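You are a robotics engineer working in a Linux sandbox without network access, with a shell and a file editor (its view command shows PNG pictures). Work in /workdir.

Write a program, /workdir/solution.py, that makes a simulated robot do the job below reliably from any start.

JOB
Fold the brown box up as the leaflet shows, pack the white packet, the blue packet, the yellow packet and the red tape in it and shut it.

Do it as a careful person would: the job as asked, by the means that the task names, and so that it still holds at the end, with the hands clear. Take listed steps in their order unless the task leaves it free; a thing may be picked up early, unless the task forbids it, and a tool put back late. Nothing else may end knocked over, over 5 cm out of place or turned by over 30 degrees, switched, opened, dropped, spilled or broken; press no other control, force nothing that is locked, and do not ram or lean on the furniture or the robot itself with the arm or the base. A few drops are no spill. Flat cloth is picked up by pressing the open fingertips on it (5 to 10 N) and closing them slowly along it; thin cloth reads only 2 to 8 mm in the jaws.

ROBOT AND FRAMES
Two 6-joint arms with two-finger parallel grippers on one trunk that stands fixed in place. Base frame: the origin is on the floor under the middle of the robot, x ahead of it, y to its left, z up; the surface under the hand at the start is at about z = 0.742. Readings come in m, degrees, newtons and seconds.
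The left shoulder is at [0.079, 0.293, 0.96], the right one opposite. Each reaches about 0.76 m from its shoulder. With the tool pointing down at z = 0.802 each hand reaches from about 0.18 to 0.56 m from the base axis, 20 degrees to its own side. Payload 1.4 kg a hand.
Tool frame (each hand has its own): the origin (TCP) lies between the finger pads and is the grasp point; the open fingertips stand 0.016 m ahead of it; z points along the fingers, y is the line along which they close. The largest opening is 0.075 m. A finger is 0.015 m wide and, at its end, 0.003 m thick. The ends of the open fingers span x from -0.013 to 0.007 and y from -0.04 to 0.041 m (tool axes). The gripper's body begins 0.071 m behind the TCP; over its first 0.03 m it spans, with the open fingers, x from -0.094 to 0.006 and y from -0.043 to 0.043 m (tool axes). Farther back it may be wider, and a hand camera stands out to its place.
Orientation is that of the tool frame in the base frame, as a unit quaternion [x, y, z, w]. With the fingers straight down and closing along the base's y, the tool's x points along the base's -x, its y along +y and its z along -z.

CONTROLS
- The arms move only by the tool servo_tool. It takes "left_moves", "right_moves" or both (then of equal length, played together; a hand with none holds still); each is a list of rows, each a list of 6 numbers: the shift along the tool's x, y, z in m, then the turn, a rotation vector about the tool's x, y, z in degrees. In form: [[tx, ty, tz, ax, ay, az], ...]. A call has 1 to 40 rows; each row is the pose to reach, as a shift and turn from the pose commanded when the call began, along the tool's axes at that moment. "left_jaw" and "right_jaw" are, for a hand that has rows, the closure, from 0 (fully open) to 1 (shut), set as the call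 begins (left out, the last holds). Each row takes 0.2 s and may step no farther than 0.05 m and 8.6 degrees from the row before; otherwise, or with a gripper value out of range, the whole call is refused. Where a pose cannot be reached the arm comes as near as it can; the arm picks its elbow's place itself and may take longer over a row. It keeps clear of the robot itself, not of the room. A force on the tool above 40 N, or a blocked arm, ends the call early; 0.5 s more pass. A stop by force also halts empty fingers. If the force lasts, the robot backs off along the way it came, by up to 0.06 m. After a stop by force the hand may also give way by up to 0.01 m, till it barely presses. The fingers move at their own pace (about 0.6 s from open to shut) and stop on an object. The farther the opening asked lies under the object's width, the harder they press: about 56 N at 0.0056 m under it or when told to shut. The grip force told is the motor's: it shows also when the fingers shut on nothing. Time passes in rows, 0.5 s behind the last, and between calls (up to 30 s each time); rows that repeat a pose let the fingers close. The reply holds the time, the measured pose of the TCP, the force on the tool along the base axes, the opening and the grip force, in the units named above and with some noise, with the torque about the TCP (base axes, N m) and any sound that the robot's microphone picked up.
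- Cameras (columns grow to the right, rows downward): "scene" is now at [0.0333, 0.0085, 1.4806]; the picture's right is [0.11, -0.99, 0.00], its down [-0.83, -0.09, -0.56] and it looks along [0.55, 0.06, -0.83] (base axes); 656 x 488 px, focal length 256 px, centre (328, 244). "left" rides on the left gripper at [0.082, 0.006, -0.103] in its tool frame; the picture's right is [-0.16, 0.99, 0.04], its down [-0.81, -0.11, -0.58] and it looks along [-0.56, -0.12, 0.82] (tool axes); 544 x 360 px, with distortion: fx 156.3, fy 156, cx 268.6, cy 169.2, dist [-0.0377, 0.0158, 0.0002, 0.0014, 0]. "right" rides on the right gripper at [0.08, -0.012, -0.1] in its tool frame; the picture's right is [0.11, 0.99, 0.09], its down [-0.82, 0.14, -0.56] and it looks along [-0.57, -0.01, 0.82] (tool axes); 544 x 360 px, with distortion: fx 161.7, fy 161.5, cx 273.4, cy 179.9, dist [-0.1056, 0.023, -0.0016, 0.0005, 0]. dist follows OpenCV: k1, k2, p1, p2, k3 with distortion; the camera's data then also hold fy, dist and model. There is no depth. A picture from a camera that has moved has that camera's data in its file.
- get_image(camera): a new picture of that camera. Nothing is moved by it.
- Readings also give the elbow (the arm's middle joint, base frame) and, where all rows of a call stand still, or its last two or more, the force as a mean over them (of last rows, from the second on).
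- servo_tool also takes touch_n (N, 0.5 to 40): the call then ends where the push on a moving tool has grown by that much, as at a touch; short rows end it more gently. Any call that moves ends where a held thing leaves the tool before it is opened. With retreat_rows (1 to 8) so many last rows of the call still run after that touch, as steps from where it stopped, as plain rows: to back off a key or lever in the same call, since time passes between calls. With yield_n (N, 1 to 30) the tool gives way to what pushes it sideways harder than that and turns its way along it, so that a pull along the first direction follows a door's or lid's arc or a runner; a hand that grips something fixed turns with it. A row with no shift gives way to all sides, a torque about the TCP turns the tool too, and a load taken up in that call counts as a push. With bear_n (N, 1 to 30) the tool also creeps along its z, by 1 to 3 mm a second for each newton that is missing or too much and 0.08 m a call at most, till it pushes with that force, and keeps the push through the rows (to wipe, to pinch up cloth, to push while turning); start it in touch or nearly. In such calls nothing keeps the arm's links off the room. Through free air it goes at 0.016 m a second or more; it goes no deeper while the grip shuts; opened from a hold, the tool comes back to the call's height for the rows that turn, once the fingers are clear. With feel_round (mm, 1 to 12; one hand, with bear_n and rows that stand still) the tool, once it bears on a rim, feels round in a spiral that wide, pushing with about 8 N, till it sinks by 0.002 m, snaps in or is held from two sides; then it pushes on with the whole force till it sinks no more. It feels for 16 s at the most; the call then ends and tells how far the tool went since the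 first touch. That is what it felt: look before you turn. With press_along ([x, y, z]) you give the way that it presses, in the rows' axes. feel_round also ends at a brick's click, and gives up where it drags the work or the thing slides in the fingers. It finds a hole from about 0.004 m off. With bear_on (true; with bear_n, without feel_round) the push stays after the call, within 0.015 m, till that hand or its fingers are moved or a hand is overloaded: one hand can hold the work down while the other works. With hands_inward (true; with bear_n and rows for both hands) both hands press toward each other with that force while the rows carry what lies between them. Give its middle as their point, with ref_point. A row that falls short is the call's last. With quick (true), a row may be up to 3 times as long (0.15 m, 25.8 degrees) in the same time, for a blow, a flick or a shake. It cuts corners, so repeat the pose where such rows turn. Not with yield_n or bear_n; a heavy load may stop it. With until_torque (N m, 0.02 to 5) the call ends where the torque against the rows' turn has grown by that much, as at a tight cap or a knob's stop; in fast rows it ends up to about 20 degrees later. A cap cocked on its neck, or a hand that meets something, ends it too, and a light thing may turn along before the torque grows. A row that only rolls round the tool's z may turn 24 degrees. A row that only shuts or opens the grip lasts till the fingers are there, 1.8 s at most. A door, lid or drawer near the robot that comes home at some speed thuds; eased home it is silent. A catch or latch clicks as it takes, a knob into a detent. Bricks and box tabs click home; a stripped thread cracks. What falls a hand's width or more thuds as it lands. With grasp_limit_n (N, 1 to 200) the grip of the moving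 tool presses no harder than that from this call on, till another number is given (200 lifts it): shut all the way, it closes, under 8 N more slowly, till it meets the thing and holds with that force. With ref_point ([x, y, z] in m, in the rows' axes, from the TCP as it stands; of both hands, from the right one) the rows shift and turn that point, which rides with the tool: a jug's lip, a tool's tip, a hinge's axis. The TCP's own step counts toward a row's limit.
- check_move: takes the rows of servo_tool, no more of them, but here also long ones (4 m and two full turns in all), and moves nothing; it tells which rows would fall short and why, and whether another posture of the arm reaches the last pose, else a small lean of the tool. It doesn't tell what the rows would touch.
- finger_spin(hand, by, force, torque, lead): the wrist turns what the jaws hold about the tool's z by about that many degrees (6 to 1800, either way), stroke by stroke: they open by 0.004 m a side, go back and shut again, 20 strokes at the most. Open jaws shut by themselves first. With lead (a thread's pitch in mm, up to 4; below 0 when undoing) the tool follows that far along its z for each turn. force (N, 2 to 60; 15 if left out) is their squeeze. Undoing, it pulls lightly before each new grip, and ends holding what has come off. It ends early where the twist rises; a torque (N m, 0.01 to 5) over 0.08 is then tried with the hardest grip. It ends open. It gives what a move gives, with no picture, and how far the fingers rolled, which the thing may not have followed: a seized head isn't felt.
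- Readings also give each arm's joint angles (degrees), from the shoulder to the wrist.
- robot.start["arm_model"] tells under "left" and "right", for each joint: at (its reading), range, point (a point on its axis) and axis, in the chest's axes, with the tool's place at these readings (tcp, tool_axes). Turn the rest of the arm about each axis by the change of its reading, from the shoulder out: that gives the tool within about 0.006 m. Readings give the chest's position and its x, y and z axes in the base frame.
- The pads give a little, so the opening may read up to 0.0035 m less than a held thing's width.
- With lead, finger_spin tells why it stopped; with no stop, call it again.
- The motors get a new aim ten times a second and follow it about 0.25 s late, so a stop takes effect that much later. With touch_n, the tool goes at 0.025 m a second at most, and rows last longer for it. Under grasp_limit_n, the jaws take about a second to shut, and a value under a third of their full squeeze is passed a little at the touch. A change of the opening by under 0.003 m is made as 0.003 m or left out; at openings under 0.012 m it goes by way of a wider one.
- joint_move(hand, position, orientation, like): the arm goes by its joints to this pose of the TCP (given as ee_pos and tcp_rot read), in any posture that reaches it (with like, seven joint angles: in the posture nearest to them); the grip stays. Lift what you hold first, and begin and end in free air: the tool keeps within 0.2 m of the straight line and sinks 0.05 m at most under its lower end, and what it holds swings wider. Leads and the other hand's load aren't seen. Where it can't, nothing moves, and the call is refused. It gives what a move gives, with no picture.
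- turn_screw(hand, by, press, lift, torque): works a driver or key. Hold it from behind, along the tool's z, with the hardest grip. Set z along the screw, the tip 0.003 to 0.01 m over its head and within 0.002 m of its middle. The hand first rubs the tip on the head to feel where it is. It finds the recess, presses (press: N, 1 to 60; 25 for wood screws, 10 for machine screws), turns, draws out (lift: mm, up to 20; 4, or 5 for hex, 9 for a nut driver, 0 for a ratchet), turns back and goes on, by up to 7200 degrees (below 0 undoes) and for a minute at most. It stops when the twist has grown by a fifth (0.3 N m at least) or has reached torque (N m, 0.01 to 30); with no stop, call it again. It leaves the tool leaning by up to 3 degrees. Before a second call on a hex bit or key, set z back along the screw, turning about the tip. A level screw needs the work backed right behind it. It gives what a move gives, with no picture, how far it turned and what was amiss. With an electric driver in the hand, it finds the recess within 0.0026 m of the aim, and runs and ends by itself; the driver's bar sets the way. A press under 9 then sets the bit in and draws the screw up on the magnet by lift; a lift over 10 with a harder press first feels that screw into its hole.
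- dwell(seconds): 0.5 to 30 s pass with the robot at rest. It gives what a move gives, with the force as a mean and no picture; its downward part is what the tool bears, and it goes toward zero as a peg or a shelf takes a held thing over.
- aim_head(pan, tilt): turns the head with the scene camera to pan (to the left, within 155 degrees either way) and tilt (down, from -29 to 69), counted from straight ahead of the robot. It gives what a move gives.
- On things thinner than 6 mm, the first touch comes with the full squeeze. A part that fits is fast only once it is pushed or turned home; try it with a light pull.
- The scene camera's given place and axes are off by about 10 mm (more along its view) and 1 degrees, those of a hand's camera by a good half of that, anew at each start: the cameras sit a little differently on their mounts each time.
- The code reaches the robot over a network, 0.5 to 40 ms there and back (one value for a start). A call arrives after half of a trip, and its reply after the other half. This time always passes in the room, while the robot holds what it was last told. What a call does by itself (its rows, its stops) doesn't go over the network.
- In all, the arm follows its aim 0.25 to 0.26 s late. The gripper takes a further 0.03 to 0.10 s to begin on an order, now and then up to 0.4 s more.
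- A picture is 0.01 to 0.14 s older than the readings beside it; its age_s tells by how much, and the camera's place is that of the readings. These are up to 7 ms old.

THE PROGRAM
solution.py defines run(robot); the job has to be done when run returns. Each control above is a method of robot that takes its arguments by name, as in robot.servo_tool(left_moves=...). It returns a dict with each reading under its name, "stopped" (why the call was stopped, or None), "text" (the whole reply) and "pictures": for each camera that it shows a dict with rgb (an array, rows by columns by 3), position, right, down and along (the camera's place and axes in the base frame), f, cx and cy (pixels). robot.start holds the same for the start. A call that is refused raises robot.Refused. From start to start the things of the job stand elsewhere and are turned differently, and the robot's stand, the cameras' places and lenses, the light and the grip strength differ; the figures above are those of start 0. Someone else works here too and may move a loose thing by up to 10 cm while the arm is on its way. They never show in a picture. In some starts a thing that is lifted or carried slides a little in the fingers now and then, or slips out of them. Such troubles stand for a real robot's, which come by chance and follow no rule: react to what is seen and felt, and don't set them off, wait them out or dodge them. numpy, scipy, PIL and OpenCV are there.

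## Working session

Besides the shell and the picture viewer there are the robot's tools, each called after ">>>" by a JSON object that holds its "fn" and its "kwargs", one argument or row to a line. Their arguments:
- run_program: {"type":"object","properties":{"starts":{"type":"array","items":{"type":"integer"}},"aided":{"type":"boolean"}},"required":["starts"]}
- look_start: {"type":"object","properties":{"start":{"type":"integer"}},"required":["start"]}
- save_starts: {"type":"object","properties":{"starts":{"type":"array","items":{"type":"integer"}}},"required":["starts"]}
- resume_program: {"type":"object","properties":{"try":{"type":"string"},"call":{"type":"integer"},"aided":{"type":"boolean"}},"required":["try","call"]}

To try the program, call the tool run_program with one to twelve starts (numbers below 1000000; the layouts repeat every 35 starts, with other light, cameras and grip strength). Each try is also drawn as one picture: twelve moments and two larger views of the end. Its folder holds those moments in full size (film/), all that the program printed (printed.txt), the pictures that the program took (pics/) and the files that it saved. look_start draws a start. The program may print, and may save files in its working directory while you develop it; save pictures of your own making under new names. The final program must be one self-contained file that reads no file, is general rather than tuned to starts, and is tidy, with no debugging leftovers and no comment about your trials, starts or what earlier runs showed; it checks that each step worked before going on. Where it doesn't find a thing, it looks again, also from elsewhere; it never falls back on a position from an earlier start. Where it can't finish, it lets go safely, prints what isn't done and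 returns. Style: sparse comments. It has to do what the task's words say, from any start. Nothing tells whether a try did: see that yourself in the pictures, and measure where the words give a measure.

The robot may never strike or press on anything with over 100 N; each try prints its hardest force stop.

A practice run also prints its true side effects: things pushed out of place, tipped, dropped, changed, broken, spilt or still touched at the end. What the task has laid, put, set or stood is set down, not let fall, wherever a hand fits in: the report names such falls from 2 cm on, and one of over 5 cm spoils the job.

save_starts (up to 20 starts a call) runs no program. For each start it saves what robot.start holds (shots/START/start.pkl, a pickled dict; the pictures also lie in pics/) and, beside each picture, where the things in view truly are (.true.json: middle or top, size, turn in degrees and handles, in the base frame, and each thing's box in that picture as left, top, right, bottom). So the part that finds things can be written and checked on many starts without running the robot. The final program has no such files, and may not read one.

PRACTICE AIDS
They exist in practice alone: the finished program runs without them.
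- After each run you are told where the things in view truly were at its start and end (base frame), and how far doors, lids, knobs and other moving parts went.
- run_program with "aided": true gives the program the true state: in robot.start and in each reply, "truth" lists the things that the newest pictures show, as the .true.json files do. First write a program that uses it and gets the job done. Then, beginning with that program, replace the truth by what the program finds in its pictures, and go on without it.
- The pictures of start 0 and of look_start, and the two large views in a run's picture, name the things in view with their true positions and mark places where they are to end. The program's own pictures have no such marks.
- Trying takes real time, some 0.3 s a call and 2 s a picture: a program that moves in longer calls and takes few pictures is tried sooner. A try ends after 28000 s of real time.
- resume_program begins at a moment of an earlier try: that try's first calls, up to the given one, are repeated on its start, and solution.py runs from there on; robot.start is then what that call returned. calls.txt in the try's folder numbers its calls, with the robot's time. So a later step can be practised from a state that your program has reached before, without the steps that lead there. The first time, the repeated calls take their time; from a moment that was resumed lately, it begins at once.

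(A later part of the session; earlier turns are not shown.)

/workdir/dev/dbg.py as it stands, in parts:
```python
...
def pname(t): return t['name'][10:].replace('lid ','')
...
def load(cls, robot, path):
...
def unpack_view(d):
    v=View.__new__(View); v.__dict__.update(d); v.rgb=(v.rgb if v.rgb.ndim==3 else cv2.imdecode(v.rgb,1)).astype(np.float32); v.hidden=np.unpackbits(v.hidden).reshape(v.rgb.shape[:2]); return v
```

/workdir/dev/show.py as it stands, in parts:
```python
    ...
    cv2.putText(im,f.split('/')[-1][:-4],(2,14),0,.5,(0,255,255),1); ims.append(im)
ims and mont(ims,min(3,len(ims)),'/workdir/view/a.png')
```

```bash
cd /workdir && cat dev/plan.py dev/rig.py dev/job.py
```

```text
from rig import *

# ---------------------------------------------------------------- planning


class Stance:
    """A hand's pose and opening, the force and torque that it pushes with, and the box as it then is."""

    def __init__(self, pose, opening=0.0, push=(), box=None):
        self.pose, self.opening, self.push, self.box = pose, opening, np.r_[push, np.zeros(6)][:6], box

    def but(self, **changes):
        return Stance(**{**vars(self), **changes})

    def shifted(self, shift):
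        return self.but(pose=frame(shift) @ self.pose, push=())

    def backed(self, distance):
        return self.shifted(-distance * self.pose[:3, 2])


class Straddle(SimpleNamespace):
    """A way to hold the jaws across a crease. Places are (out, up) in mm from the crease."""

    def at(self, inner, tilt, opening, press=0.0, share=0.0, moment=0.0, drag=0.0):
        """The inner fingertip at a place; the press acts that share of the way to the outer one."""
        axes = turn(tilt * EX)
        across = axes[:, 1] * opening * MM
        middle = np.r_[self.along, inner] * MM + across / 2 + axes[:, 2] * 7.5 * MM * abs(sind(self.lean))
        pose = self.hinge @ frame(middle, axes @ turn(self.lean * EY) @ turn(self.flip * UP) @ DOWN)
        torque = np.cross(self.hinge[:3, :3] @ across * (share - 0.5), -press * UP) + moment * self.hinge[:3, 0]
        return Stance(pose, opening * MM, np.r_[-press * UP - drag * self.hinge[:3, 1], torque])

    def around(self, box, name, radius, opening=0.0):
        """The fingers to both sides of a panel, that far from its crease."""
        way = Straddle(**{**vars(self), "hinge": box.frames[name] @ PANELS[name].hinge})
        return way.at((radius, opening / 2), -90, opening).but(box=box)


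class Poke(SimpleNamespace):
    """A way to hold the fingers, with fixed axes, against the card."""

    EDGES = np.vstack([np.linspace(FINGER[k], FINGER[k + 4], 25) * [1, sign, 1] for k in (1, 3) for sign in (1, -1)])

    def at(self, place, press=0.0, opening=0.0):
        """The fingertips' lowest corner at the height of a place."""
        rise = np.abs(self.axes[2, :2]) @ [0.0075, 0.003 + opening / 2]
        return Stance(frame(place + rise * UP, self.axes), opening, -press * UP)

    def against(self, box, name, point, force=0.0, palm=False, opening=0.0):
        """At a point (mm, in the hinge's frame) of a panel's outer face."""
        panel, face = PANELS[name], box.frames[name]
        axes = face[:3, :3].T @ self.axes
        tip = apply(panel.hinge, np.r_[point, 0] * MM) - np.sign(self.axes[2, 1]) * axes[:, 1] * opening / 2
        hand = np.vstack([self.EDGES, *[KNUCKLE, KNUCKLE * [1, -1, 1]] * palm])
        edges = (tip + np.vstack([hand + np.sign(hand) * EY * opening / 2, *[PALM] * palm]) @ axes.T) / MM
        sunk = np.max(edges[panel.outside(edges) < 0, 2]) + CARD / 2
        return Stance(frame(apply(face, tip - sunk * MM * UP), self.axes), opening, force * face[:3, 2], box)


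def first(ways, what):
    for way in ways:
        return way
    raise NoWay(f"no hand gets at {what}")


class Planner(Rig):
    demand, whim = 0.0, 0.0
    random = np.random.default_rng(0)

    def other(self, arm):
        return self.left if arm is self.right else self.right

    def straddles(self, name, places, leans=(0,), tilts=(0,), arms=None):
        hinge = self.box.crease(name)[0]
        return [Straddle(arm=arm, hinge=hinge, along=along, flip=flip, lean=lean, tilt=tilt,
                         cost=abs(lean) / 60 + abs(along - places[0]) / 400 + (tilts[0] - tilt) / 25)
                for arm, along, flip, lean, tilt in product(arms or self.arms, places, (0, 180), leans, tilts)]

    def pokes(self, place, leans=(15, 0, 30, 42), rolls=(0, -45, 45, -90, 90), banks=(0,), arms=None):
        """Ways that lean out from the shoulder."""
        ways = []
        for arm, lean, roll, bank in product(arms or self.arms, leans, rolls, banks):
            heading = np.degrees(np.arctan2(*(place - arm.points[0])[1::-1]))
            axes = turn(heading * UP) @ turn(-lean * EY) @ turn(bank * EX) @ turn(roll * UP) @ DOWN
            ways.append(Poke(arm=arm, axes=axes, place=place, cost=(abs(lean - leans[0]) + abs(bank)) / 60 + abs(roll) / 400))
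            ways[-1].dbg = lean, roll, bank  #D
        return ways

    def squared(self, arm, tilts, leans=(0, 15, -15, 30, -30, 40), spins=(0, 180), **more):
        """Ways that are square to the box: tilted toward its front and leaning toward its right."""
        return [Poke(arm=arm, axes=self.box.pose[:3, :3] @ turn(tilt * EX) @ turn(lean * EY) @ turn(spin * UP) @ DOWN,
                     dbg=(tilt, lean, spin),  #D
                     cost=abs(lean) / 60 + abs(tilt - tilts[0]) / 40, **more) for tilt, lean, spin in product(tilts, leans, spins)]

    def clutter(self, but=()):
        return np.vstack([self.beyond] + [thing.cloud for name, thing in self.things.items() if name not in but])

    def on_table(self, points):
        """How far inside the table's edges points lie."""
        local = apply(invert(self.table), points)[..., :2]
        return np.min(np.minimum(local - TABLE[0] * MM, TABLE[2] * MM - local))

    def room(self, arm, angles, opening, cloud, touched, others):
        """How free a posture is: under 0 it is barred, from 1 on it is roomy."""
        shape = Shape(arm, angles, opening, arm.base(angles))
        lowest = min(shape.corners[8:, 2].min(), (shape.balls[:, 2] - shape.RADII).min())
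        rooms = (shape.from_trunk() - 0.02, shape.distance(self.leaflet) - 0.01, lowest - self.table[2, 3] - 0.006,
                 min(map(shape.from_arm, others)) - 0.025, 2 * (shape.distance(cloud) - 0.003),
                 2 * (shape.distance(touched, fingers=False) - 0.003))
        self.why = "plate leaflet table arm things touched".split()[np.argmin(rooms)]  #D
        return min(rooms) / 0.015

    def ease(self, arm, path, touched, others):
        """The least room along a path of stances."""
        least, postures = 1.0, []
        for stance in path:
            angles, margin = arm.solve(stance.pose)
            self.why = "reach"  #D
            if margin > 0 and np.any(stance.push):
                asked, force = sum(arm.motors(stance.pose, stance.push)), stance.push[:3]
                margin = min(margin, arm.margin(asked))
                least = min(least, Shape(arm, asked, stance.opening).from_trunk() / 0.015 - 1)
                if least < self.demand: self.why = "virtual"  #D
                if force[2] < -6:
                    least = min(least, self.on_table(stance.pose[:3, 3] + np.cross(force, stance.push[3:]) / (force @ force)) / 0.015 - 0.7)
                    if least < self.demand and self.why == "reach": self.why = "edge"  #D
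            least = min(least, (margin - 1) / 8)
            if least < self.demand or postures and abs(angles[5] - postures[-1][5]) > 120:
                return -1
            postures.append(angles)
        for angles, stance in zip(postures, path):
            box = stance.box or self.box
            cloud = np.vstack([self.clutter(touched), box.cloud(set(PANELS) - set(touched))])
            least = min(least, self.room(arm, angles, stance.opening, cloud, box.cloud(set(PANELS) & set(touched)), others))
            if least < self.demand:
                self.why += str(path.index(stance))  #D
                break
        return least

    def ranked(self, ways, path, touched=(), beside=None):
        """The ways that are free along their paths, best first. The other arm is parked or at the stances beside."""
        others = {self.other(arm): [self.shape(arm, stance.pose, stance.opening) for stance in beside or [Stance(self.parked(arm))]]
                  for arm in self.arms}
        queue = sorted((way.cost - 1 + self.whim * self.random.random(), k, False) for k, way in enumerate(ways))
        while queue:
            cost, k, tried = heapq.heappop(queue)
            way = ways[k]
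            if tried:
                yield way
                continue
            way.path = path(way)
            ease = self.ease(way.arm, way.path, touched, others[way.arm])
            way.ease = ease; WHYS[self.why] = WHYS.get(self.why, 0) + 1  #D
            if ease >= self.demand:
                heapq.heappush(queue, (cost + 1 - ease, k, True))

    def pins(self, way, spots, force, beside=None):
        """Ways for the other hand to hold the box down at one of the spots (mm on the flat blank)."""
        def path(pin):
            stance = pin.at(pin.place, force)
            return [stance.backed(0.08), stance.backed(0.04), stance]

        ways = [pin for spot in spots for pin in self.pokes(apply(self.box.pose, np.r_[spot, CARD / 2] * MM),
                                                            banks=(0, -20, 20, -35, 35), arms=[self.other(way.arm)])]
        touched = {name for name, panel in PANELS.items() if panel.outside(np.array(spots)).min() < 0}
        return self.ranked(ways, path, touched, beside or way.path[::len(way.path) // 6 + 1] + way.path[-1:])

    def pinned(self, ways, spots, force):
        return ((way, pin) for way in islice(ways, 3) for pin in self.pins(way, spots, force))

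    def travel(self, arm, stance):
        """Takes a hand through free air to a stance."""
        start, end = arm.solve(arm.goal)[0], arm.solve(stance.pose)[0]
        other = self.shape(self.other(arm), self.other(arm).goal, self.other(arm).opening)
        cloud, opening, table = np.vstack([self.clutter(), self.box.cloud()]), max(arm.opening, stance.opening or 0), self.table[2, 3]

        def room(angles):
            tips = apply(arm.base(angles) @ arm.forward(angles), [[0, -opening / 2, 0], [0, opening / 2, 0]])
            return min(self.room(arm, angles, opening, cloud, cloud[:0], [other]), (tips[:, 2].min() - table) / 0.015)

        def raised(pose, height):
            place = np.r_[pose[:2, 3], max(pose[2, 3], table + height)]
            return np.clip(arm.solve(frame(place, pose[:3, :3]))[0], *(arm.range + [10, -10]).T)

        def drawn_in(angles, posture):
            return np.r_[angles[0], posture, angles[5]]

        routes = [[]] + [[raised(arm.goal, h), raised(stance.pose, h)] for h in (0.1, 0.15, 0.22)]
        routes += [[route[0], drawn_in(start, posture), drawn_in(end, posture), route[1]]
                   for posture in ([15, 95, 65, 90], [-10, 105, 50, 90], [-20, 85, 50, 90]) for route in routes[1:3]]
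        ends, best = (room(start), room(end)), (-np.inf, None)
        for route in routes:
            stops = [start, *route, end]
            path = np.vstack([np.linspace(a, b, int(np.max(np.abs(b - a) / [2, 2, 2, 5, 5, 8])) + 2) for a, b in zip(stops, stops[1:])])
            away = [np.max(np.abs(path - angles) / [4, 4, 4, 10, 10, 20], 1) for angles in (start, end)]
            wanted = np.minimum(1.5, np.minimum(ends[0] + away[0] / 2, ends[1] + away[1] / 2) - 0.3)
            lack = min(room(angles) - want for angles, want in zip(path, wanted))
            best = max(best, (lack, route), key=lambda found: found[0])
            if lack >= 0:
                break
        if best[0] < 0: log('  travel lacks %.1f' % best[0], len(best[1]), arm.name)  #D
        if best[0] < -1.6:
            raise Failed(f"the {arm.name} arm has no free way")
        self.swing(arm, stance.pose, best[1], stance.opening)
        if np.abs(arm.inverse(arm.read)[0] - arm.motors(stance.pose)[0]).max() > 0.8:
            self.jump(arm, stance.pose)

    def park(self, *arms):
        for arm in arms:
            if gap(arm.goal, self.parked(arm))[0] > 0.02:
                self.travel(arm, Stance(self.parked(arm), None))

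    def go(self, arm, *stances, **options):
        """Goes through stances. A stop because something has left the jaws slackens both arms; they take up their stances again."""
        jaws, other = options.pop("jaws", {arm: stances[-1].opening}), self.other(arm)
        paths, kept = {arm: [(stance.pose, stance.push) for stance in stances]}, [(other.goal, other.push)]
        for _ in range(4):
            stopped = self.move(paths, jaws=jaws, **options)["stopped"]
            if "held thing" not in (stopped or ""):
                break
            paths = {arm: paths[arm][-1:], other: kept}
        if stopped:
            raise Setback(f"the {arm.name} hand was stopped")

    def land(self, arm, above, stance):
        """Comes down to a stance and lets its push build up."""
        self.travel(arm, above)
        self.go(arm, stance.shifted(0.005 * unit((above.pose - stance.pose)[:3, 3])))
        self.settle(arm, arm.goal)
        light = unit(stance.push) * min(np.linalg.norm(stance.push), 4.5)
        self.go(arm, *(stance.but(push=light * k / 3) for k in range(4)), stance, speed=0.013, wait=1)

    def leave(self, arm, above):
        self.go(arm, above.but(pose=blend(arm.goal, above.pose, 0.02)), above)

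    def lift_off(self, arm, above):
        """Draws the open jaws off the card. Card that springs against them would be taken along, so they open wider on the way."""
        self.go(arm, above.but(pose=blend(arm.goal, above.pose, 0.3), opening=0.075), wait=2)
        self.go(arm, above, jaws=None)

    def insist(self, arm, stance, most, what):
        """Goes to a stance against a load, pushing with as much as it takes up to a limit."""
        for _ in range(5):
            push = arm.push + 0.7 * arm.lack()
            self.go(arm, stance.but(push=push * most / max(np.linalg.norm(push), most)), speed=0.04)
            if gap(arm.pose, arm.goal)[0] < 0.005:
                break
        if gap(arm.pose, arm.goal)[0] > 0.012 or arm.opening > stance.opening + 0.005:
            raise Setback(what + " jams")

    def withdraw(self):
        """Takes the load off the hands, then lets go and takes them off the work."""
        stances = {arm: Stance(arm.pose, min(arm.opening + 0.024 * (arm.opening > 0.0005), 0.075))
                   for arm in self.arms if gap(arm.goal, self.parked(arm))[0] > 0.02}
        if stances:
            rise = np.clip(self.table[2, 3] + 0.1 - min(arm.pose[2, 3] for arm in stances), 0.01, 0.1)
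            self.move({arm: [here.pose, here.backed(0.003).pose] for arm, here in stances.items()}, wait=2)
            for back, up in ((0.005, 0), (rise / 2, rise / 2)):
                self.move({arm: here.backed(back).shifted(up * UP).pose for arm, here in stances.items()},
                          jaws={arm: here.opening for arm, here in stances.items()}, wait=2, grasp_limit_n=200)
from vis import *

# ---------------------------------------------------------------- robot

SEEN_FINGER = np.array([[3, 0, 0], [-4, 0, 0], [3, 3, 0], [-4, 3, 0], [8, 0, -70], [8, 34, -70], [-35, 0, -70], [-35, 28, -70], [5, 5, -90], [-60, 0, -90]]) * MM
SEEN_PALM = corners((-94, 8), (-48, 48), (-85, -125)) * MM
PLATE = corners((-0.06, 0.125), (-0.405, 0.405), [0.893])


class Rig:
    def __init__(self, robot):
        self.robot = robot
        start = robot.start
        self.arms = [Arm(name, start["arm_model"][name], start["chest position"]) for name in ("left", "right")]
        self.left, self.right = self.arms
        self.head, self.clicks = np.eye(4), 0
        self.note(start)
        for arm in self.arms:
            arm.aim = arm.goal = arm.read
            arm.bracket = invert(arm.read) @ View(start["pictures"][arm.name]).given

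    def note(self, reply):
        for arm in self.arms:
            axes = Rotation.from_quat(reply[arm.name + "_tcp_rot"]).as_matrix()
            arm.read = frame(reply[arm.name + "_ee_pos"], axes) @ TIP
            arm.opening, arm.force = reply[arm.name + "_opening"], np.array(reply[arm.name + "_wrist_force"])
        self.clicks += sum(line.count("click") for line in reply["text"].splitlines() if line.startswith("heard"))
        return reply

    def dwell(self, seconds):
        self.note(self.robot.dwell(seconds=seconds))

    def shape(self, arm, pose, opening):
        angles = arm.solve(pose)[0]
        return Shape(arm, angles, opening, arm.base(angles))

    def look(self, arm=None):
        name = arm.name if arm else "scene"
        view = View(self.robot.get_image(camera=name)["pictures"][name])
        if arm:
            angles = arm.inverse(view.given @ invert(arm.bracket))[0]
            view.arm, view.angles = arm, angles + arm.sag(angles) - SAG * arm.torques(angles, arm.push)
        view.pose = view.placed(self.head)
        view.hide(apply(invert(view.pose), PLATE))
        for other in self.arms:
            if other is arm:
                finger = SEEN_FINGER + EY * arm.opening / 2
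                for body in (SEEN_PALM, finger, finger * [1, -1, 1]):
                    view.hide(apply(invert(arm.bracket @ arm.mount), body))
            else:
                for body in self.shape(other, other.pose, other.opening).bodies():
                    view.hide(apply(invert(view.pose), body))
        return view

    def jump(self, arm, pose):
        tcp = arm.forward(arm.motors(pose)[0]) @ invert(TIP)
        self.note(self.robot.joint_move(hand=arm.name, position=tcp[:3, 3].tolist(),
                                        orientation=Rotation.from_matrix(tcp[:3, :3]).as_quat().tolist()))
        arm.aim, arm.goal = tcp @ TIP, pose

    def send(self, rows, jaws=None, **options):
        """Plays rows of motor-side poses."""
        count = max(len(r) for r in rows.values())
        rows = {arm: r + [r[-1]] * (count - len(r)) for arm, r in rows.items()}
        for first in range(0, count, 40):
            call = dict(options)
            for arm, poses in rows.items():
                steps = [TIP @ invert(arm.aim) @ pose @ invert(TIP) for pose in poses[first:first + 40]]
                call[arm.name + "_moves"] = [[*map(float, s[:3, 3]), *map(float, turn_vector(s[:3, :3]))] for s in steps]
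                if jaws and arm in jaws:
                    call[arm.name + "_jaw"] = float(np.clip(1 - jaws[arm] / 0.075, 0, 1))
            reply = self.note(self.robot.servo_tool(**call))
            short = reply["stopped"] or "out of reach" in reply["text"]
            for arm, poses in rows.items():
                arm.aim = poses[first:first + 40][-1]
            for arm in self.arms if reply["stopped"] else rows if short else ():
                arm.aim, arm.goal, arm.push = arm.read, arm.pose, np.zeros(6)
            self.robot.moved(self, {a: p[first:first + 40] for a, p in rows.items()}, reply)  #D
            if short:
                break
        return reply

    def move(self, paths, speed=0.08, jaws=None, wait=0, **options):
        """Moves the fingertips in straight lines. A path's entry is a pose, or a pose with the force to push with."""
        paths = {arm: [(arm.goal, arm.push)] + [w if isinstance(w, tuple) else (w, np.zeros(6))
                                                for w in (p if isinstance(p, list) else [p])] for arm, p in paths.items()}
        rows, last = {arm: [] for arm in paths}, {arm: arm.motors(arm.goal)[0] for arm in paths}
        for k in range(1, max(map(len, paths.values()))):
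            legs = {arm: (*p[min(k - 1, len(p) - 1)], *p[min(k, len(p) - 1)]) for arm, p in paths.items()}
            count = int(1 + max(max(gap(a, b)[0] / (0.2 * speed), gap(a, b)[1] / 7 + np.linalg.norm(f - g) / 4)
                                for a, f, b, g in legs.values()))
            for arm, (a, f, b, g) in legs.items():
                for share in np.arange(1, count + 1) / count:
                    arm.goal, arm.push = blend(a, b, share), f + share * (g - f)
                    angles, give = arm.motors(arm.goal, arm.push)
                    arm.lead, last[arm] = np.clip(arm.lead + 2 * (angles - last[arm]), -FRICTION, FRICTION), angles
                    rows[arm].append(arm.forward(angles + give + arm.lead))
        return self.send({arm: r + r[-1:] * wait for arm, r in rows.items()}, jaws, **options)

    def swing(self, arm, pose, route=(), opening=None):
        """Moves by the joints, through the postures of a route."""
        stops = [arm.inverse(arm.aim)[0], *(angles - arm.offsets for angles in route), arm.motors(pose)[0]]
        arm.goal, arm.push, arm.lead = pose, np.zeros(6), np.clip(stops[-1] - stops[-2], -FRICTION, FRICTION)
        stops[-1], rows = stops[-1] + arm.lead, []
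        for a, b in zip(stops, stops[1:]):
            for count in range(1, 200):
                poses = [arm.forward(angles) for angles in np.linspace(a, b, count + 1)]
                if all(np.all(np.less(gap(p, q), (0.035, 8))) for p, q in zip(poses, poses[1:])):
                    break
            rows += poses[1:] + poses[-1:]
        return self.send({arm: rows}, None if opening is None else {arm: opening})

    def settle(self, arm, pose, within=0.001, tries=3):
        for _ in range(tries):
            miss = pose[:3, 3] - arm.pose[:3, 3]
            if np.linalg.norm(miss) < within:
                break
            self.move({arm: frame(miss) @ arm.goal}, wait=1)

    def parked(self, arm):
        side = 1 if arm is self.left else -1
        return frame([0.2, 0.52 * side, 1.0], turn(UP * 55 * side) @ DOWN)
from pack import *

# ---------------------------------------------------------------- the job


class Job(Packer):
    def possible(self, moves, pose, without=()):
        """Whether the moves would have roomy ways with the box at a pose."""
        kept = self.box, self.things
        self.box, self.demand = Carton(pose, self.box.angles), 0.3
        self.things = {name: thing for name, thing in self.things.items() if name not in without}
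        try:
            for move, *arguments in moves:
                next(move(*arguments))
            return True
        except NoWay:
            return False
        finally:
            (self.box, self.things), self.demand = kept, 0.0

    def act(self, move, *arguments):
        try:
            for ways in move(*arguments):
                self.planned(move, arguments, ways)  #D
                pass
        except Setback as setback:
            log('  SETBACK', setback)  #D
            self.withdraw()
            self.watch(None, {})

    def do(self, *move, then=()):
        """Makes a move; first brings the box to where it and the later ones can be made."""
        for _ in range(6):
            try:
                for later, *arguments in then:
                    next(later(*arguments))
                return self.act(*move)
            except NoWay as lack:
                log('  no way', lack, WHYS); WHYS.clear()  #D
                for course, swept, blocking in self.courses():
                    if self.possible([move, *then], course[-1], blocking) and self.possible([(self.drag, course)], course[0], blocking):
                        break
                else:
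                    raise lack
            log('  course', six(course[-1])[[0, 1, 5]], blocking)  #D
            if blocking:
                self.act(self.carry, blocking[0], lambda thing: self.spots(thing, swept))
            else:
                self.act(self.drag, course)
        raise Failed("the box doesn't get to a place where it can be worked on")

    def centre(self):
        """Slides the box to a handier place, if there is one."""
        for course, _, blocking in self.courses():
            if not blocking and self.awkwardness(course[-1]) < self.awkwardness(self.box.pose) - 0.04:
                if self.possible([(self.drag, course)], self.box.pose):
                    return self.act(self.drag, course)

    def crease(self, name, enough, held):
        for _ in range(12):
            angle = self.box.crease(name)[2]
            if angle >= enough:
                return
            self.do(self.fold_ear if "ear" in name else self.lay_over if angle > 52 and name in SIDES else self.stroke, name, held)
            self.whim = self.whim + 0.4 if self.box.crease(name)[2] < min(angle + 4, enough) else 0
        raise Failed(f"the {name} doesn't stay folded")

    def front(self):
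        mends = [(self.lock_front, 0), (self.mend_front,), (self.lock_front, -45), (self.lock_front, 45)]
        for _ in range(14):
            wall, bend = self.box.angles["front wall"], self.box.angles["wall top"] + self.box.angles["inner wall"]
            if bend > 160:
                if self.clicks >= 2 or not mends:
                    return
                self.do(*mends.pop(0))
            elif bend > 42:
                self.do(self.roll_front)
            elif wall > 26:
                self.do(self.crease_top)
            else:
                self.crease("inner wall", max(10, bend + 3), 50)
                self.do(self.raise_front)
        raise Failed("the front wall doesn't lock")

    def pack(self):
        for _ in range(20):
            loose = [name for name, thing in self.things.items() if not self.packed(thing)]
            if not loose:
                return
            moves = [(self.carry, name, self.slots) for name in loose] + [(self.carry, name, self.spots) for name in loose]
            for move in moves + [(self.slide, name) for name in loose]:
                try:
                    self.act(*move)
                    break
                except NoWay:
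                    pass
            else:
                raise NoWay(f"no hand gets at the {loose[0]}")
        raise Failed("the things don't get into the box")

    def work(self):
        for side in SIDES[::1 if self.box.pose[0, 3] < 0.39 else -1]:
            self.crease(side, 84, 150)
            self.centre()
        for ear in ("left front", "right front", "left back", "right back"):
            self.crease(ear + " ear", 80, 150)
        self.front()
        self.centre()
        for side in ("left", "right"):
            self.crease(side + " wing", 87, 155)
        self.crease("flap", 45, 97)
        self.do(self.raise_back, then=[(self.shut,)])
        self.pack()
        self.act(self.shut)
```

```bash
cd /workdir && cat dev/aided.py dev/dbg.py dev/x6.py dev/x2.py dev/resume.txt dev/brief.py; cat b.sh last.sh dev/b.sh dev/last.sh 2>/dev/null; ls dev
```

```text
from dbg import *
class Aided(Dev):
    record=True; stop=None
    def begin(s):
        s.survey()
        t=s.robot.known['brown box']
        s.off=s.box.pose@invert(frame([*t['centre'][:2],s.box.pose[2,3]],turn(UP*t['yaw'])))
        s.things={n:true_thing(s,n) for n in SIZES}
    def shots(s,arm,kind,expected):
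        if not s.record: return s.robot.dwell(seconds=0.5)
        views=[s.look(arm)]*(arm is not None)+[s.look()]
        if kind=='box' and s.robot.calls%2:
            keep=s.box; s.box=true_box(s); views+=list(islice(s.peeks(s.box.pose[:3,3],.16),1)); s.box=keep
        os.makedirs('rec',exist_ok=True)
        pickle.dump(dict(kind=kind,views=[pack_view(v) for v in views],expected=expected,state=state_of(s),age=dict(s.robot.age)),open(f'rec/{s.robot.calls}.pkl','wb'))
    def watch(s,arm,angles):
        s.shots(arm,'box',angles)
        keep=s.box=s.box.bent(angles); s.box=true_box(s)
        s.things={n:true_thing(s,n,t.pose) for n,t in s.things.items()}
        tell(s,'watch')
        if gap(keep.pose,s.box.pose)[0]>.04: raise SystemError('box moved')
    def watch_thing(s,arm,name):
        s.shots(arm,'thing',name)
        s.things[name]=true_thing(s,name,s.things[name].pose); s.box=true_box(s)
        tell(s,'watch')
    def planned(s,move,args,ways):
        Dev.planned(s,move,args,ways)
        if move.__name__==s.stop: raise SystemError('stop')
def guarded(rig,f):
    import traceback
    try: f()
    except Exception as e: log('END',rig.robot.calls,repr(e),WHYS,[(f.name,f.lineno) for f in traceback.extract_tb(e.__traceback__)][-5:])
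    else: log('DONE',rig.robot.calls,rig.robot.time)
    save(rig)
def resumed(robot,cls=Aided):
    name=open('/workdir/dev/resume.txt').read().split()
    for n in name:
        rig=load(cls,robot,n); rig.stop=None; rig.quiet=(); rig.snaps=()
        if all(np.linalg.norm((a.read@invert(TIP))[:3,3]-robot.start[a.name+'_ee_pos'])<.0015 for a in rig.arms) and n.split('/')[0][3:]==os.path.basename(os.getcwd())[3:] or len(name)==1: return rig
from job import *
import pickle, os, re, time
np.set_printoptions(precision=1, suppress=True, linewidth=220)
SHORT={'right side':'Rs','left side':'Ls','right front ear':'RFe','left front ear':'LFe','right back ear':'RBe','left back ear':'LBe','front wall':'fw','wall top':'top','inner wall':'in','back wall':'bw','lid':'lid','right wing':'Rw','left wing':'Lw','flap':'flap'}
def pname(t): return t['name'][10:].replace('lid ','')
class Spy:
    fine=False
    def __init__(self, robot, calls=0):
        self.r, self.calls, self.start, self.Refused, self.truth = robot, calls, robot.start, robot.Refused, robot.start.get('truth')
        self.known={t['name']:t for t in self.truth or []}; self.age={}
    def __getattr__(self, name):
        def call(**k):
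            self.calls += 1
            reply = getattr(self.r, name)(**k)
            self.truth = reply.get('truth'); self.reply={k:v for k,v in reply.items() if k!='pictures'}; self.time=reply.get('time_s',0)
            self.known.update({t['name']:t for t in self.truth or []}); self.age.update({t['name']:self.calls for t in self.truth or []})
            extra = [l[:150] for l in reply['text'].split('\n') if not re.match(r'(left|right)(_| joints)|time_s|chest|head|taken|stops so far|stopped in', l)]
            if extra or reply['stopped']: log('  #', self.calls, name, (reply['stopped'] or '')[:120], extra)
            return reply
        return call
    def moved(self,*a): pass
    def state(self):
        out = []
        for t in self.truth or []:
            if t['name'] == 'brown box': out.insert(0, "box%.0f,%.0f/%.0f"%(*np.array(t['centre'][:2])*1000,t['yaw'])+('/T%.0f'%t['tilt'] if t['tilt']>1 else ''))
            elif pname(t) in SHORT and 'now' in t: out.append(f"{SHORT[pname(t)]}={t['now']:.{int(Spy.fine and pname(t) in STANDING)}f}")
            elif t['name'] in SIZES: out.append(t['name'][0].upper()+"=%.0f,%.0f,%.0f/%.0f"%(*np.array(t['centre'])*1000,t['yaw'])+('/T%.0f'%t['tilt'] if t.get('tilt',0)>2 else ''))
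        return ' '.join(out[:1] + sorted(o for o in out[1:]))
def state_of(rig):
    d={k: v for k, v in rig.__dict__.items() if k not in ('arms','left','right','robot','views')}
    d['box']=(rig.box.pose,rig.box.angles); d['things']={n:(t.pose,t.size) for n,t in rig.things.items()}
    return rig.robot.calls,d,[dict(a.__dict__) for a in rig.arms],rig.robot.known
def save(rig, name=None):
    os.makedirs('st',exist_ok=True); pickle.dump(state_of(rig), open(f'st/{name or rig.robot.calls}.pkl', 'wb'))
def load(cls, robot, path):
    calls, d, arms, known = pickle.load(open('/workdir/runs/' + path.replace('/','/st/') + '.pkl', 'rb'))
    rig = cls.__new__(cls); rig.__dict__.update(d); rig.arms = []
    if robot: rig.robot = Spy(robot, calls); rig.robot.known={**known,**rig.robot.known}
    for a in arms:
        arm = Arm.__new__(Arm); arm.__dict__.update(a); rig.arms.append(arm)
    rig.left, rig.right = rig.arms
    rig.box=Carton(*rig.box); rig.things={n:Thing(n,*v) for n,v in rig.things.items()}
    return rig
LAST=set()
def tell(rig, what, *arms):
    global LAST
    B = invert(rig.box.pose); f=lambda v:','.join(f'{x:.0f}' for x in v)
    now=[w for w in rig.robot.state().replace('=-0','=0').split()]
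    new=[w for w in now if w not in LAST and not (w.endswith('=0') and not any(l.startswith(w[:-1]) for l in LAST))]
    LAST={l for l in LAST if '=' in l and not any(l.split('=')[0]==w.split('=')[0] for w in now)}|set(now)
    log(f'  {rig.robot.calls} {what}:', *[f"{a.name[0]} {f(apply(B, a.pose[:3,3])*1000)} e{f(B[:3,:3]@(a.pose-a.goal)[:3,3]*1000)} F{f(B[:3,:3]@a.force)}"+(f" o{a.opening*1000:.1f}" if a.opening>.0005 else '') for a in arms], '|', *new)
def true_box(rig):
    angles=dict(rig.box.angles); pose=rig.box.pose
    for t in rig.robot.known.values():
        if pname(t) in angles and 'now' in t: angles[pname(t)]=t['now']
        if t['name']=='brown box': pose=rig.off@frame([*t['centre'][:2],pose[2,3]],turn(UP*t['yaw']))
    return Carton(pose,angles)
def true_thing(rig,name,like=None):
    t=rig.robot.known[name]; P=rig.off@frame([*t['centre'][:2],rig.table[2,3]],turn(UP*t['yaw']))
    if like is not None:
        P=min((P@frame(axes=turn(UP*a)) for a in (range(360) if 'tape' in name else (0,180))),key=lambda p:gap(p,like)[1]); P[2,3]=like[2,3]
    return Thing(name,P)
def describe(w):
    return w.arm.name[0]+str(tuple(round(float(x)) for x in (*getattr(w,'dbg',()),*(getattr(w,k) for k in ('along','flip','lean','tilt') if hasattr(w,k))))).replace(' ','')+'%.1f'%w.ease
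class Dev(Job):
    quiet=(); snaps=()
    def snap(self,*cams):
        os.makedirs('my',exist_ok=True)
        for c in cams or ('scene','left','right'):
            im=np.asarray(self.robot.get_image(camera=c)['pictures'][c]['rgb'])[...,::-1]; cv2.imwrite(f'my/{self.robot.calls%1000:03d}_{c}.png',im)
    def say(self,w,way):
        if w in self.snaps: self.snap(*self.snaps[w].split())
        if w in self.quiet: return
        if isinstance(way,Arm): return tell(self,w,way)
        a=way.arm; f=apply(invert(true_box(self).pose@invert(self.box.pose)@way.hinge if self.robot.truth else way.hinge)@a.pose,[[0,a.opening/2,0],[0,-a.opening/2,0]])[:,1:]*1000
        tell(self,w+" "+','.join('%.0f'%x for x in f[np.argsort(f[:,0])].ravel()),a)
    def planned(self,move,args,ways):
        WHYS.clear()
        if self.robot.calls: save(self)
        log(f'{self.robot.calls} {move.__name__}',*[a if isinstance(a,(str,int,float)) else getattr(a,'__name__','') for a in args],*map(describe,ways if isinstance(ways,tuple) else [ways]),*([six(args[0][-1])[[0,1,5]]] if move.__name__=='drag' else []))
def pack_view(v): return dict(rgb=cv2.imencode('.png',v.rgb.astype(np.uint8))[1],focal=v.focal,centre=v.centre,dist=v.dist,given=v.given,pose=v.pose,arm=v.arm and v.arm.name,angles=v.angles,hidden=np.packbits(v.hidden))
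def unpack_view(d):
    v=View.__new__(View); v.__dict__.update(d); v.rgb=(v.rgb if v.rgb.ndim==3 else cv2.imdecode(v.rgb,1)).astype(np.float32); v.hidden=np.unpackbits(v.hidden).reshape(v.rgb.shape[:2]); return v
from aided import *
def run(robot):
    s=resumed(robot); s.record=True; s.whim=0; s.snaps={'squeeze':'right'}
    def f():
        s.act(s.stroke,'right wing',158); s.snaps=()
        s.quiet=('tilt','press','close','start','squeeze','stand','pinched','dragged','break','lift','over')
        s.act(s.drag,[blend(s.box.pose,frame([.42,-.065,s.box.pose[2,3]],turn(180*UP)),k) for k in (0,.5,1)])
        for side in ("left", "right"): s.crease(side + " wing", 87, 158)
        s.crease("flap", 45, 97)
        s.do(s.raise_back, then=[(s.shut,)]); s.pack(); s.act(s.shut)
    guarded(s,f)
from aided import *
def run(robot):
    rig=Aided(Spy(robot)); rig.begin(); rig.stop=None; rig.quiet=('tilt','press','close','start','squeeze','stand','pinched','dragged','break')
    guarded(rig,rig.work)
098_start39/542
import sys,glob,re
# one line per run of moves
for d in sorted(glob.glob(f'/workdir/runs/{sys.argv[1]}*')):
    out=[];last=None
    for l in open(d+'/log.txt'):
        l=l.rstrip()
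        m=re.match(r'(\d+) ([a-z_]+) ?([a-z ]*)',l)
        if m:
            key=m.group(2)+' '+m.group(3).strip()
            if key!=last: out.append(f'| {m.group(1)} '+(m.group(2) if m.group(2) not in('stroke','fold_ear') else '')+(' '+m.group(3)[:1] if m.group(2) in('carry','slide') else ''))
            last=key
        elif ' watch:' in l: out.append(','.join(w for w in l.split('|')[1].split() if not re.match(r'box|[BRWY]=',w)) or '.')
        elif 'click' in l or 'thud' in l: out.append(re.search('heard: ([a-z, ]*)',l).group(1).upper())
        elif 'SETBACK' in l or 'lacks' in l or 'ERR' in l: out.append('<'+l.strip()[:60]+'>')
        elif l.startswith(('END','DONE')): out.append(l[:230])
    t=' '.join(out)
    if len(sys.argv)>2 and sys.argv[2] in t: t=t[t.index(sys.argv[2])-5:]
    print(d.split('/')[-1],t)
cd /workdir/dev; python3 build.py kin arm body carton vis rig plan watch fold pack job dbg $@ && python3 -m pyflakes /workdir/solution.py 2>/dev/null | head; python3 -c "import ast;ast.parse(open(\"/workdir/solution.py\").read())"
cd /workdir; d=$(ls -d runs/* | tail -1); cat $d/log.txt | cut -c1-220; python3 dev/show.py $(basename $d) $@
aided.py
arm.py
b.sh
body.py
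brief.py
build.py
carton.py
dbg.py
fold.py
job.py
kin.py
last.sh
layouts.pkl
mall.sh
mock.py
mont.py
old
pack.py
plan.py
resume.txt
rig.py
show.py
st1.py
t1.py
t2.py
t3.py
t4.py
vis.py
watch.py
x1.py
x2.py
x3.py
x4.py
x5.py
x6.py
```

```bash
cd /workdir && ls runs | tail -20; ls runs/099_start39 runs/099_start39/rec runs/099_start39/my; grep -n "raise_back" runs/099_start39/log.txt | head; awk '/raise_back/{f=1} f' runs/099_start39/log.txt | cut -c1-260 | head -70
```

```text
090_start88
090_start94
091_start8
092_start3
092_start39
092_start8
092_start88
092_start94
093_start0
093_start3
093_start39
093_start8
093_start88
093_start94
094_start39
095_start39
096_start39
097_start39
098_start39
099_start39
runs/099_start39:
calls.txt
film
film.png
log.txt
my
pics
printed.txt
rec
solution.py
st

runs/099_start39/my:
551_right.png

runs/099_start39/rec:
562.pkl
570.pkl
586.pkl
600.pkl
618.pkl
634.pkl
654.pkl
672.pkl
697.pkl
700.pkl
711.pkl
717.pkl
730.pkl
735.pkl
748.pkl
751.pkl
763.pkl
772.pkl
801.pkl
27:672 raise_back r(30,180,15,60)0.9 r(-40,15,180,40)0.8 l(15,0,0)1.0
672 raise_back r(30,180,15,60)0.9 r(-40,15,180,40)0.8 l(15,0,0)1.0
  681 pinch: r 32,340,17 e2,-1,1 F0,-1,1 o2.1 | flap=55
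  683 drawn: r 30,204,221 e-0,0,1 F2,1,-4 o2.1 | box421,-63/-179 flap=56 lid=10
  688 under: r 41,319,19 e1,1,0 F-1,3,-1 | box422,-63/-179 flap=57 lid=-3
  690 held: r 30,79,104 e-10,24,-3 F0,9,4 | RBe=94 bw=91 lid=20
  697 watch: | box422,-62/-179 LBe=86 RBe=93 bw=40 lid=7
697 carry white packet slots l()1.0 l(90,14)1.0
  700 watch: |
  703 down: l -2,-159,4 e1,-0,-1 F0,-0,-0 o75.0 |
  704 grip: l -1,-158,3 e1,1,-2 F-0,-0,1 o56.9 | W=419,98,760/-166
  705 leg: l -1,-160,72 e1,-1,-2 F1,-1,-1 o56.9 | W=418,99,828/-166
  706 leg: l 39,-28,76 e2,-0,-1 F1,-1,-1 o56.9 | W=379,-35,833/-89
  707 leg: l 40,-29,5 e2,-1,-0 F1,-1,1 o56.9 | W=378,-35,763/-89
  711 watch: |
711 carry blue packet slots r()1.0 r(0,0)1.0
  717 watch: |
  722 down: r 105,-187,4 e1,1,-0 F1,-0,-0 o65.5 |
  723 grip: r 107,-185,3 e1,0,1 F-2,-3,-1 o40.7 | B=312,120,760/141
  724 leg: r 106,-185,70 e1,1,-2 F0,3,-2 o40.9 | B=312,121,827/141
  725 leg: r -41,43,75 e-2,0,-0 F2,1,-0 o40.9 | B=462,-105,831/91
  726 leg: r -39,44,5 e0,1,2 F-0,0,2 o40.9 | box422,-63/-179 B=459,-106,762/91
  730 watch: |
730 carry yellow packet slots l()1.0 l(0,14)1.0
  735 watch: |
  740 down: l -26,-228,6 e1,1,-0 F0,0,1 o59.8 |
  741 grip: l -23,-228,2 e2,0,-3 F-1,0,-0 o35.7 | Y=442,165,759/-8
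  742 leg: l -25,-230,72 e0,-1,-1 F-0,1,-1 o35.5 | Y=443,164,829/-8
  743 leg: l -38,-39,73 e1,-2,-4 F0,-0,-0 o35.5 | Y=460,-25,830/1
  744 leg: l -37,-37,4 e2,-1,-1 F-0,-0,1 o35.5 | Y=459,-26,762/1
  748 watch: |
748 carry red tape slots l()0.6 l(210,24)1.0
  751 watch: | flap=24
  755 down: l -176,-200,7 e1,1,2 F-0,1,0 o75.0 |
  756 grip: l -175,-201,7 e1,0,1 F0,1,0 o52.9 | R=592,142,758/104
  757 leg: l -174,-201,72 e2,0,-3 F-2,-0,-0 o52.7 | R=591,141,823/101
  758 leg: l 41,46,77 e2,1,-1 F1,-1,-1 o52.7 | R=384,-109,828/28
  759 leg: l 41,45,10 e2,0,4 F-4,4,1 o52.7 | R=383,-108,761/28
  763 watch: |
763 shut r(-36,8,180,0)0.8 l(35,0,180,0)1.0 l(25,0,180,0)1.0
  769 round: r 1,78,74 e1,-0,2 F-0,1,3 o65.9 | box421,-60/-179 B=459,-105,762/91 LBe=90 R=382,-106,761/28 W=378,-33,763/-90 Y=459,-24,762/0 bw=90 lid=45
  772 watch: |
  773 lid: r -0,70,58 e-0,-2,1 F-1,1,3 o66.1 | B=459,-104,762/91 R=382,-105,761/28 W=378,-32,763/-90 Y=459,-23,762/0 flap=26 lid=64
  travel lacks -0.6 2 left
  777 both: l -1,-62,118 e-1,4,4 F-1,-5,2 o74.3 | box424,-40/-179 B=462,-85,762/91 R=385,-86,761/28 W=381,-13,763/-90 Y=462,-4,762/0 flap=149 lid=37
  778 both: l -1,-61,118 e-1,2,6 F1,-6,2 o74.5 |
  779 both: l -1,-61,117 e-1,0,7 F1,-8,3 o74.5 |
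  780 both: l -1,-59,117 e-1,-1,9 F2,-9,4 o74.3 |
  781 both: l -1,-52,117 e-1,4,11 F1,-9,4 o74.3 | flap=152 lid=34
  782 both: l -2,-49,118 e-2,4,14 F2,-11,5 o74.3 | box425,-40/-180 flap=153 lid=33
  783 both: l -5,-38,117 e-5,13,14 F4,-10,2 o74.3 | box427,-33/179 B=464,-79,762/90 R=387,-79,761/27 W=384,-6,763/-91 Y=465,1,762/-1 flap=159 lid=28
  784 both: l -4,-39,115 e-4,12,12 F0,-6,3 o74.5 | Y=465,2,762/-1
  785 both: l -3,-48,103 e-3,5,10 F-0,-7,4 o74.3 | LBe=89 Lw=87 bw=87 flap=157 lid=36
  786 both: l -4,-51,96 e-4,3,12 F5,-12,5 o74.3 | box428,-33/179 B=464,-79,762/89 R=387,-78,761/26 W=385,-5,763/-91 Y=466,2,762/-1 bw=82 flap=160 lid=44
  787 both: l -6,-52,89 e-6,2,13 F-0,-9,5 o74.3 | box430,-31/178 B=465,-78,762/88 Lw=86 R=388,-76,761/25 W=387,-3,763/-92 Y=468,3,762/-2 bw=77 flap=164 lid=52
  788 both: l -10,-46,88 e-10,7,13 F1,-11,3 o74.3 | box435,-26/175 B=468,-76,762/86 R=391,-70,761/23 W=393,3,763/-95 Y=475,5,762/-5 bw=76 flap=172 lid=50
  789 both: l -10,-45,89 e-10,6,13 F-1,-11,3 o74.3 |
  790 both: l 7,-36,81 e7,14,6 F1,-7,1 o74.5 | box435,-17/177 B=470,-66,762/88 Lw=84 R=393,-64,761/24 RBe=92 W=392,10,763/-93 Y=474,14,762/-3 bw=81 lid=38
  791 both: l 10,-40,75 e10,8,-1 F-0,-3,1 o74.5 | bw=78 lid=44
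  792 both: l 9,-45,72 e9,2,-3 F2,-4,-2 o74.5 | bw=76 lid=47
  793 both: l 8,-51,65 e8,-5,-9 F0,-3,-2 o74.5 | LBe=88 bw=71 lid=56
  794 away: l 2,-81,116 e2,-5,-8 F1,-1,-2 o74.8 | LBe=89 Lw=85 RBe=93 bw=72 flap=141 lid=57
  801 watch: | B=469,-66,762/88 R=392,-63,761/24 W=391,11,763/-93 Y=474,15,762/-3 bw=44 flap=103 lid=30
END 801 SystemError('box moved') {'table': 1} [('guarded', 1823), ('f', 1842), ('act', 1616), ('shut', 1432), ('watch', 1813)]
```

```bash
cd /workdir/dev && cat > r1.py <<'E'
from dbg import *
import sys
ims=[]
for c in sys.argv[2:]:
    d=pickle.load(open(f'/workdir/runs/{sys.argv[1]}/rec/{c}.pkl','rb'))
    print(c,d['kind'],{pname({'name':k}):v for k,v in d['age'].items() if 'flap' in k or k.endswith('lid')},[v['arm'] for v in d['views']])
    v=[unpack_view(v) for v in d['views'] if v['arm'] is None][0]
    im=v.rgb[150:330,280:560].astype(np.uint8); im=cv2.resize(im,None,fx=1.7,fy=1.7,interpolation=cv2.INTER_CUBIC); cv2.putText(im,c,(5,20),0,.7,(255,255,0),2); ims.append(im)
while len(ims)%3: ims.append(ims[0]*0)
cv2.imwrite('/workdir/view/a.png',np.vstack([np.hstack(ims[k:k+3]) for k in range(0,len(ims),3)])[...,::-1])
E
python3 r1.py 099_start39 697 700 711 717 730 735 748 751 763; cat pack.py
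```

```text
697 box {'lid': 697, 'flap': 692} ['left', None, 'left']
700 thing {'lid': 697, 'flap': 692} ['left', None]
711 thing {'lid': 711, 'flap': 692} ['left', None]
717 thing {'lid': 712, 'flap': 712} ['right', None]
730 thing {'lid': 730, 'flap': 712} ['right', None]
735 thing {'lid': 730, 'flap': 731} ['left', None]
748 thing {'lid': 748, 'flap': 731} ['left', None]
751 thing {'lid': 748, 'flap': 751} ['left', None]
763 thing {'lid': 763, 'flap': 757} ['left', None]
from fold import *

# ---------------------------------------------------------------- moving things

HANDY = np.array([0.42, -0.02])  # where both arms get at the box best
INSIDE = np.array([[-70, -68], [70, 76]])  # mm of the floor that the wings and the flap leave free


class Packer(Folder):
    def free(self, thing, more=np.zeros((0, 3))):
        """The room around a thing on the table."""
        others = np.vstack([self.clutter({thing.name}), self.box.cloud(), self.leaflet, more])
        return min(cdist(thing.cloud[::3, :2], others[:, :2]).min(), self.on_table(thing.cloud))

    def packed(self, thing):
        local = apply(invert(self.box.pose), thing.cloud)[:, :2] / MM
        return np.all(local > INSIDE[0] - 9) and np.all(local < INSIDE[1] + 9)

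    def slots(self, thing):
        """Places for a thing in the free quarters of the box, with their costs."""
        others, places = self.clutter({thing.name}), []
        for corner, spin in product(corners(*INSIDE.T, [0])[:, :2], range(0, 360, 30 if thing.round else 90)):
            half = np.sign(corner) * np.roll(thing.size[:2], spin // 90) / 2
            inner, outer = INSIDE.mean(0) + half + 3 * np.sign(corner), corner - half
            for shares in product((0.6, 0), repeat=2):
                pose = self.box.pose @ frame(np.r_[inner + shares * (outer - inner), CARD / 2] * MM, turn(spin * UP))
                if cdist(thing.moved(pose @ invert(thing.pose)).cloud, others).min() > 0.005:
                    places.append((-0.3 * sum(shares), pose))
        return places

    def spots(self, thing, swept=np.zeros((0, 3))):
        """Free places for a thing on the table, with their costs."""
        arm = min(self.arms, key=lambda arm: np.linalg.norm(arm.points[0] - self.box.pose[:3, 3]) - 0.06 * (arm is self.left))
        disc, places = Thing(thing.name, np.eye(4), (72, 72, 20)), []
        for place in corners(np.arange(0.05, 0.5, 0.025), np.arange(0.36, -0.37, -0.025), [0]):
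            pose = self.table @ frame(place)
            if self.free(disc.moved(pose), swept) > 0.01:
                cost = max(np.linalg.norm((pose[:3, 3] - arm.points[0])[:2]), 0.42) - place[1] / 2
                places.append((10 * cost, pose))
        places = sorted(places, key=lambda entry: entry[0])[:16]
        return [(cost, pose @ frame(axes=turn(spin * UP))) for cost, pose in places for spin in range(0, 360, 30)]

    def carries(self, thing, places):
        """Ways to take a thing by two of its sides and set it down at one of the places."""
        def take(grip):
            stance = grip.at(thing.pose[:3, 3] + 0.004 * UP, opening=min(grip.width + grip.play, 0.075))
            stance = stance.shifted(grip.axes[:, 2] * [1, 1, 0] * grip.ahead)
            return [stance.shifted(0.045 * UP), stance, stance.but(opening=grip.width).shifted(lift)]

        def put(way):
            end = grip.path[1].but(pose=way.motion @ grip.path[1].pose, opening=grip.width + 0.007)
            over = [grip.path[2].but(pose=blend(grip.path[2].pose, end.shifted(lift).pose, share)) for share in (0, 0.25, 0.5, 0.75, 1)]
            return [*over, end.shifted(lift / 2), end]

        lift, grips = (self.box.pose[2, 3] + 0.068 - thing.pose[2, 3]) * UP, []
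        for arm, spin, lean, play in product(self.arms, range(0, 360, 30 if thing.round else 90), (0, 14, 24, 34, 44), (0.024, 0.011)):
            width = thing.size[1 - spin // 90 % 2] * MM
            grips.append(Poke(arm=arm, axes=thing.pose[:3, :3] @ turn(spin * UP) @ turn(-lean * EY) @ DOWN, width=width, play=play,
                              dbg=(spin, lean),  #D
                              ahead=0.005 if lean < 40 else -0.012, cost=lean / 60 + 10 * width - 50 * play))
        for grip in islice(self.ranked(grips, take, {thing.name, "floor"}), 14):
            ways = [Poke(arm=grip.arm, grip=grip, motion=pose @ invert(thing.pose), cost=cost) for cost, pose in places]
            yield from islice(self.ranked(ways, put, {thing.name, "floor"}), 3)

    def carry(self, name, places):
        """Takes a thing to one of the places that a function gives for it."""
        way = first(self.carries(self.things[name], places(self.things[name])), "the " + name)
        yield way, way.grip

        arm = way.arm
        self.park(self.other(arm))
        self.travel(arm, way.grip.path[0])
        before = self.things[name].pose
        self.watch_thing(arm, name)
        motion = self.things[name].pose @ invert(before)
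        if np.any(np.greater(gap(before, self.things[name].pose), (0.007, 10))):
            return
        above, start, raised = (stance.but(pose=motion @ stance.pose) for stance in way.grip.path)
        self.go(arm, above, start.shifted(0.024 * UP))
        self.settle(arm, arm.goal)
        self.go(arm, start.but(pose=frame(-0.024 * UP) @ arm.goal), speed=0.04, wait=1); self.say('down', arm)
        if arm.pose[2, 3] > start.pose[2, 3] + 0.008:
            raise Setback(f"the fingers came down on the {name}")
        self.go(arm, start, jaws={arm: 0}, grasp_limit_n=10, wait=6); self.say('grip', arm)
        for leg in ([raised], way.path[1:-2], [way.path[-1].shifted(-0.002 * UP)]):
            if abs(arm.opening - way.grip.width) > 0.006:
                raise Setback(f"the {name} is not in the fingers")
            self.go(arm, *leg, jaws=None, speed=0.06, wait=1); self.say('leg', arm)
        self.go(arm, way.path[-1], grasp_limit_n=200, wait=2)
        self.go(arm, way.path[-3].but(opening=way.path[-1].opening), speed=0.06)
        self.things[name] = self.things[name].moved(way.motion @ invert(motion))
        self.watch_thing(arm, name)

    def slide(self, name):
        """Draws a thing that is too far off to be gripped nearer with a fingertip."""
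        def path(way):
            stance = way.at(way.place, 0 if thing.round else 4)
            end = stance.but(pose=frame(way.shift) @ stance.pose, push=stance.push[:3] - 0.5 * stance.push[2] * unit(way.shift))
            return [stance.shifted(0.03 * UP), stance, end, end.shifted(0.03 * UP)]

        thing, ways = self.things[name], []
        for arm, swerve, length in product(self.arms, (0, -25, 25, -50, 50), (0.09, 0.05)):
            shift = turn(swerve * UP) @ unit((arm.points[0] - thing.pose[:3, 3]) * [1, 1, 0]) * length
            if min(self.free(thing.moved(frame(shift * share))) for share in (0.25, 0.5, 0.75, 1)) > min(self.free(thing) - 0.002, 0.008):
                place = thing.pose[:3, 3] + (thing.size[2] - 8 * thing.round) * MM * UP + 0.004 * unit(shift)
                for way in self.pokes(place, (35, 45, 55, 62, 68), (0, -90, 90), arms=[arm]):
                    way.shift, way.cost = shift, way.cost + abs(swerve) / 60 - 10 * length
                    ways.append(way)
        way = first(self.ranked(ways, path, {name}), "the " + name)
        yield way

        self.park(self.other(way.arm))
        self.land(way.arm, *way.path[:2]); self.say('on', way.arm)
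        self.go(way.arm, way.path[2], speed=0.03); self.say('slid', way.arm)
        self.leave(way.arm, way.path[3])
        self.things[name] = thing.moved(frame(way.shift))
        self.watch_thing(way.arm, name)

    def awkwardness(self, pose):
        return np.linalg.norm(pose[:2, 3] - HANDY) + 0.002 * gap(pose, frame(axes=turn(180 * UP)))[1]

    def courses(self):
        """Courses on which the box could slide elsewhere, handiest end first, each with what it sweeps and the things in its way."""
        start, found = self.box.pose, []
        shape = apply(invert(start), self.box.cloud()[::3])
        middles = np.array([thing.pose[:2, 3] for thing in self.things.values()])
        wanted = np.minimum(cdist(middles, apply(start, shape)[:, :2]).min(1) - 0.003, 0.06)
        front = apply(invert(self.table), self.leaflet)[:, 0].min()
        for x, y, yaw in product(np.arange(0.1, 0.25, 0.02), np.arange(-0.04, 0.29, 0.03), range(-24, 33, 8)):
            end = self.table @ frame([x, y, CARD / 2 * MM], turn((180 + yaw) * UP))
            local = apply(invert(self.table) @ end, shape)
            if local[:, 0].max() > front - 0.012 or local[:, 1].max() > TABLE[2, 1] * MM:
                continue
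            course = [blend(start, end, share) for share in np.linspace(0, 1, 4)]
            swept = np.vstack([apply(pose, shape) for pose in course])
            blocking = [name for name, near in zip(self.things, cdist(middles, swept[:, :2]).min(1) < wanted) if near]
            found.append((self.awkwardness(end) + gap(start, end)[0] / 4 + 0.08 * len(blocking), course, swept, blocking))
        return [entry[1:] for entry in sorted(found, key=lambda entry: entry[0])]

    def drag(self, course):
        """Slides the box by one of its raised sides."""
        def path(way):
            grip = way.around(self.box.bent({way.name: way.tilt}), way.name, 30)
            moved = [grip.but(pose=pose @ invert(course[0]) @ grip.pose, box=Carton(pose, grip.box.angles)) for pose in course]
            start, end = grip.but(opening=0.04), moved[-1].but(opening=0.04)
            return [start.backed(0.05), start, *moved, end, end.backed(0.05)]

        ways = [Straddle(**vars(way), name=name) for name in SIDES if self.box.angles[name] > 45
                for way in self.straddles(name, (0, -40, 40), (0, -15, 15, -30, 30), np.minimum(self.box.angles[name] + np.array([15, 5]), 90))]
        way = first(self.ranked(ways, path, SIDES), "the box's sides")
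        yield way

        self.park(self.other(way.arm))
        self.travel(way.arm, way.path[0])
        self.go(way.arm, way.path[1])
        self.go(way.arm, way.path[2], wait=3); self.say('pinched', way.arm)
        self.go(way.arm, *way.path[3:-2], speed=0.05); self.say('dragged', way.arm)
        self.box = Carton(course[-1], self.box.angles)
        self.go(way.arm, way.path[-2], wait=2)
        self.go(way.arm, way.path[-1])
        self.watch(way.arm, {})
```

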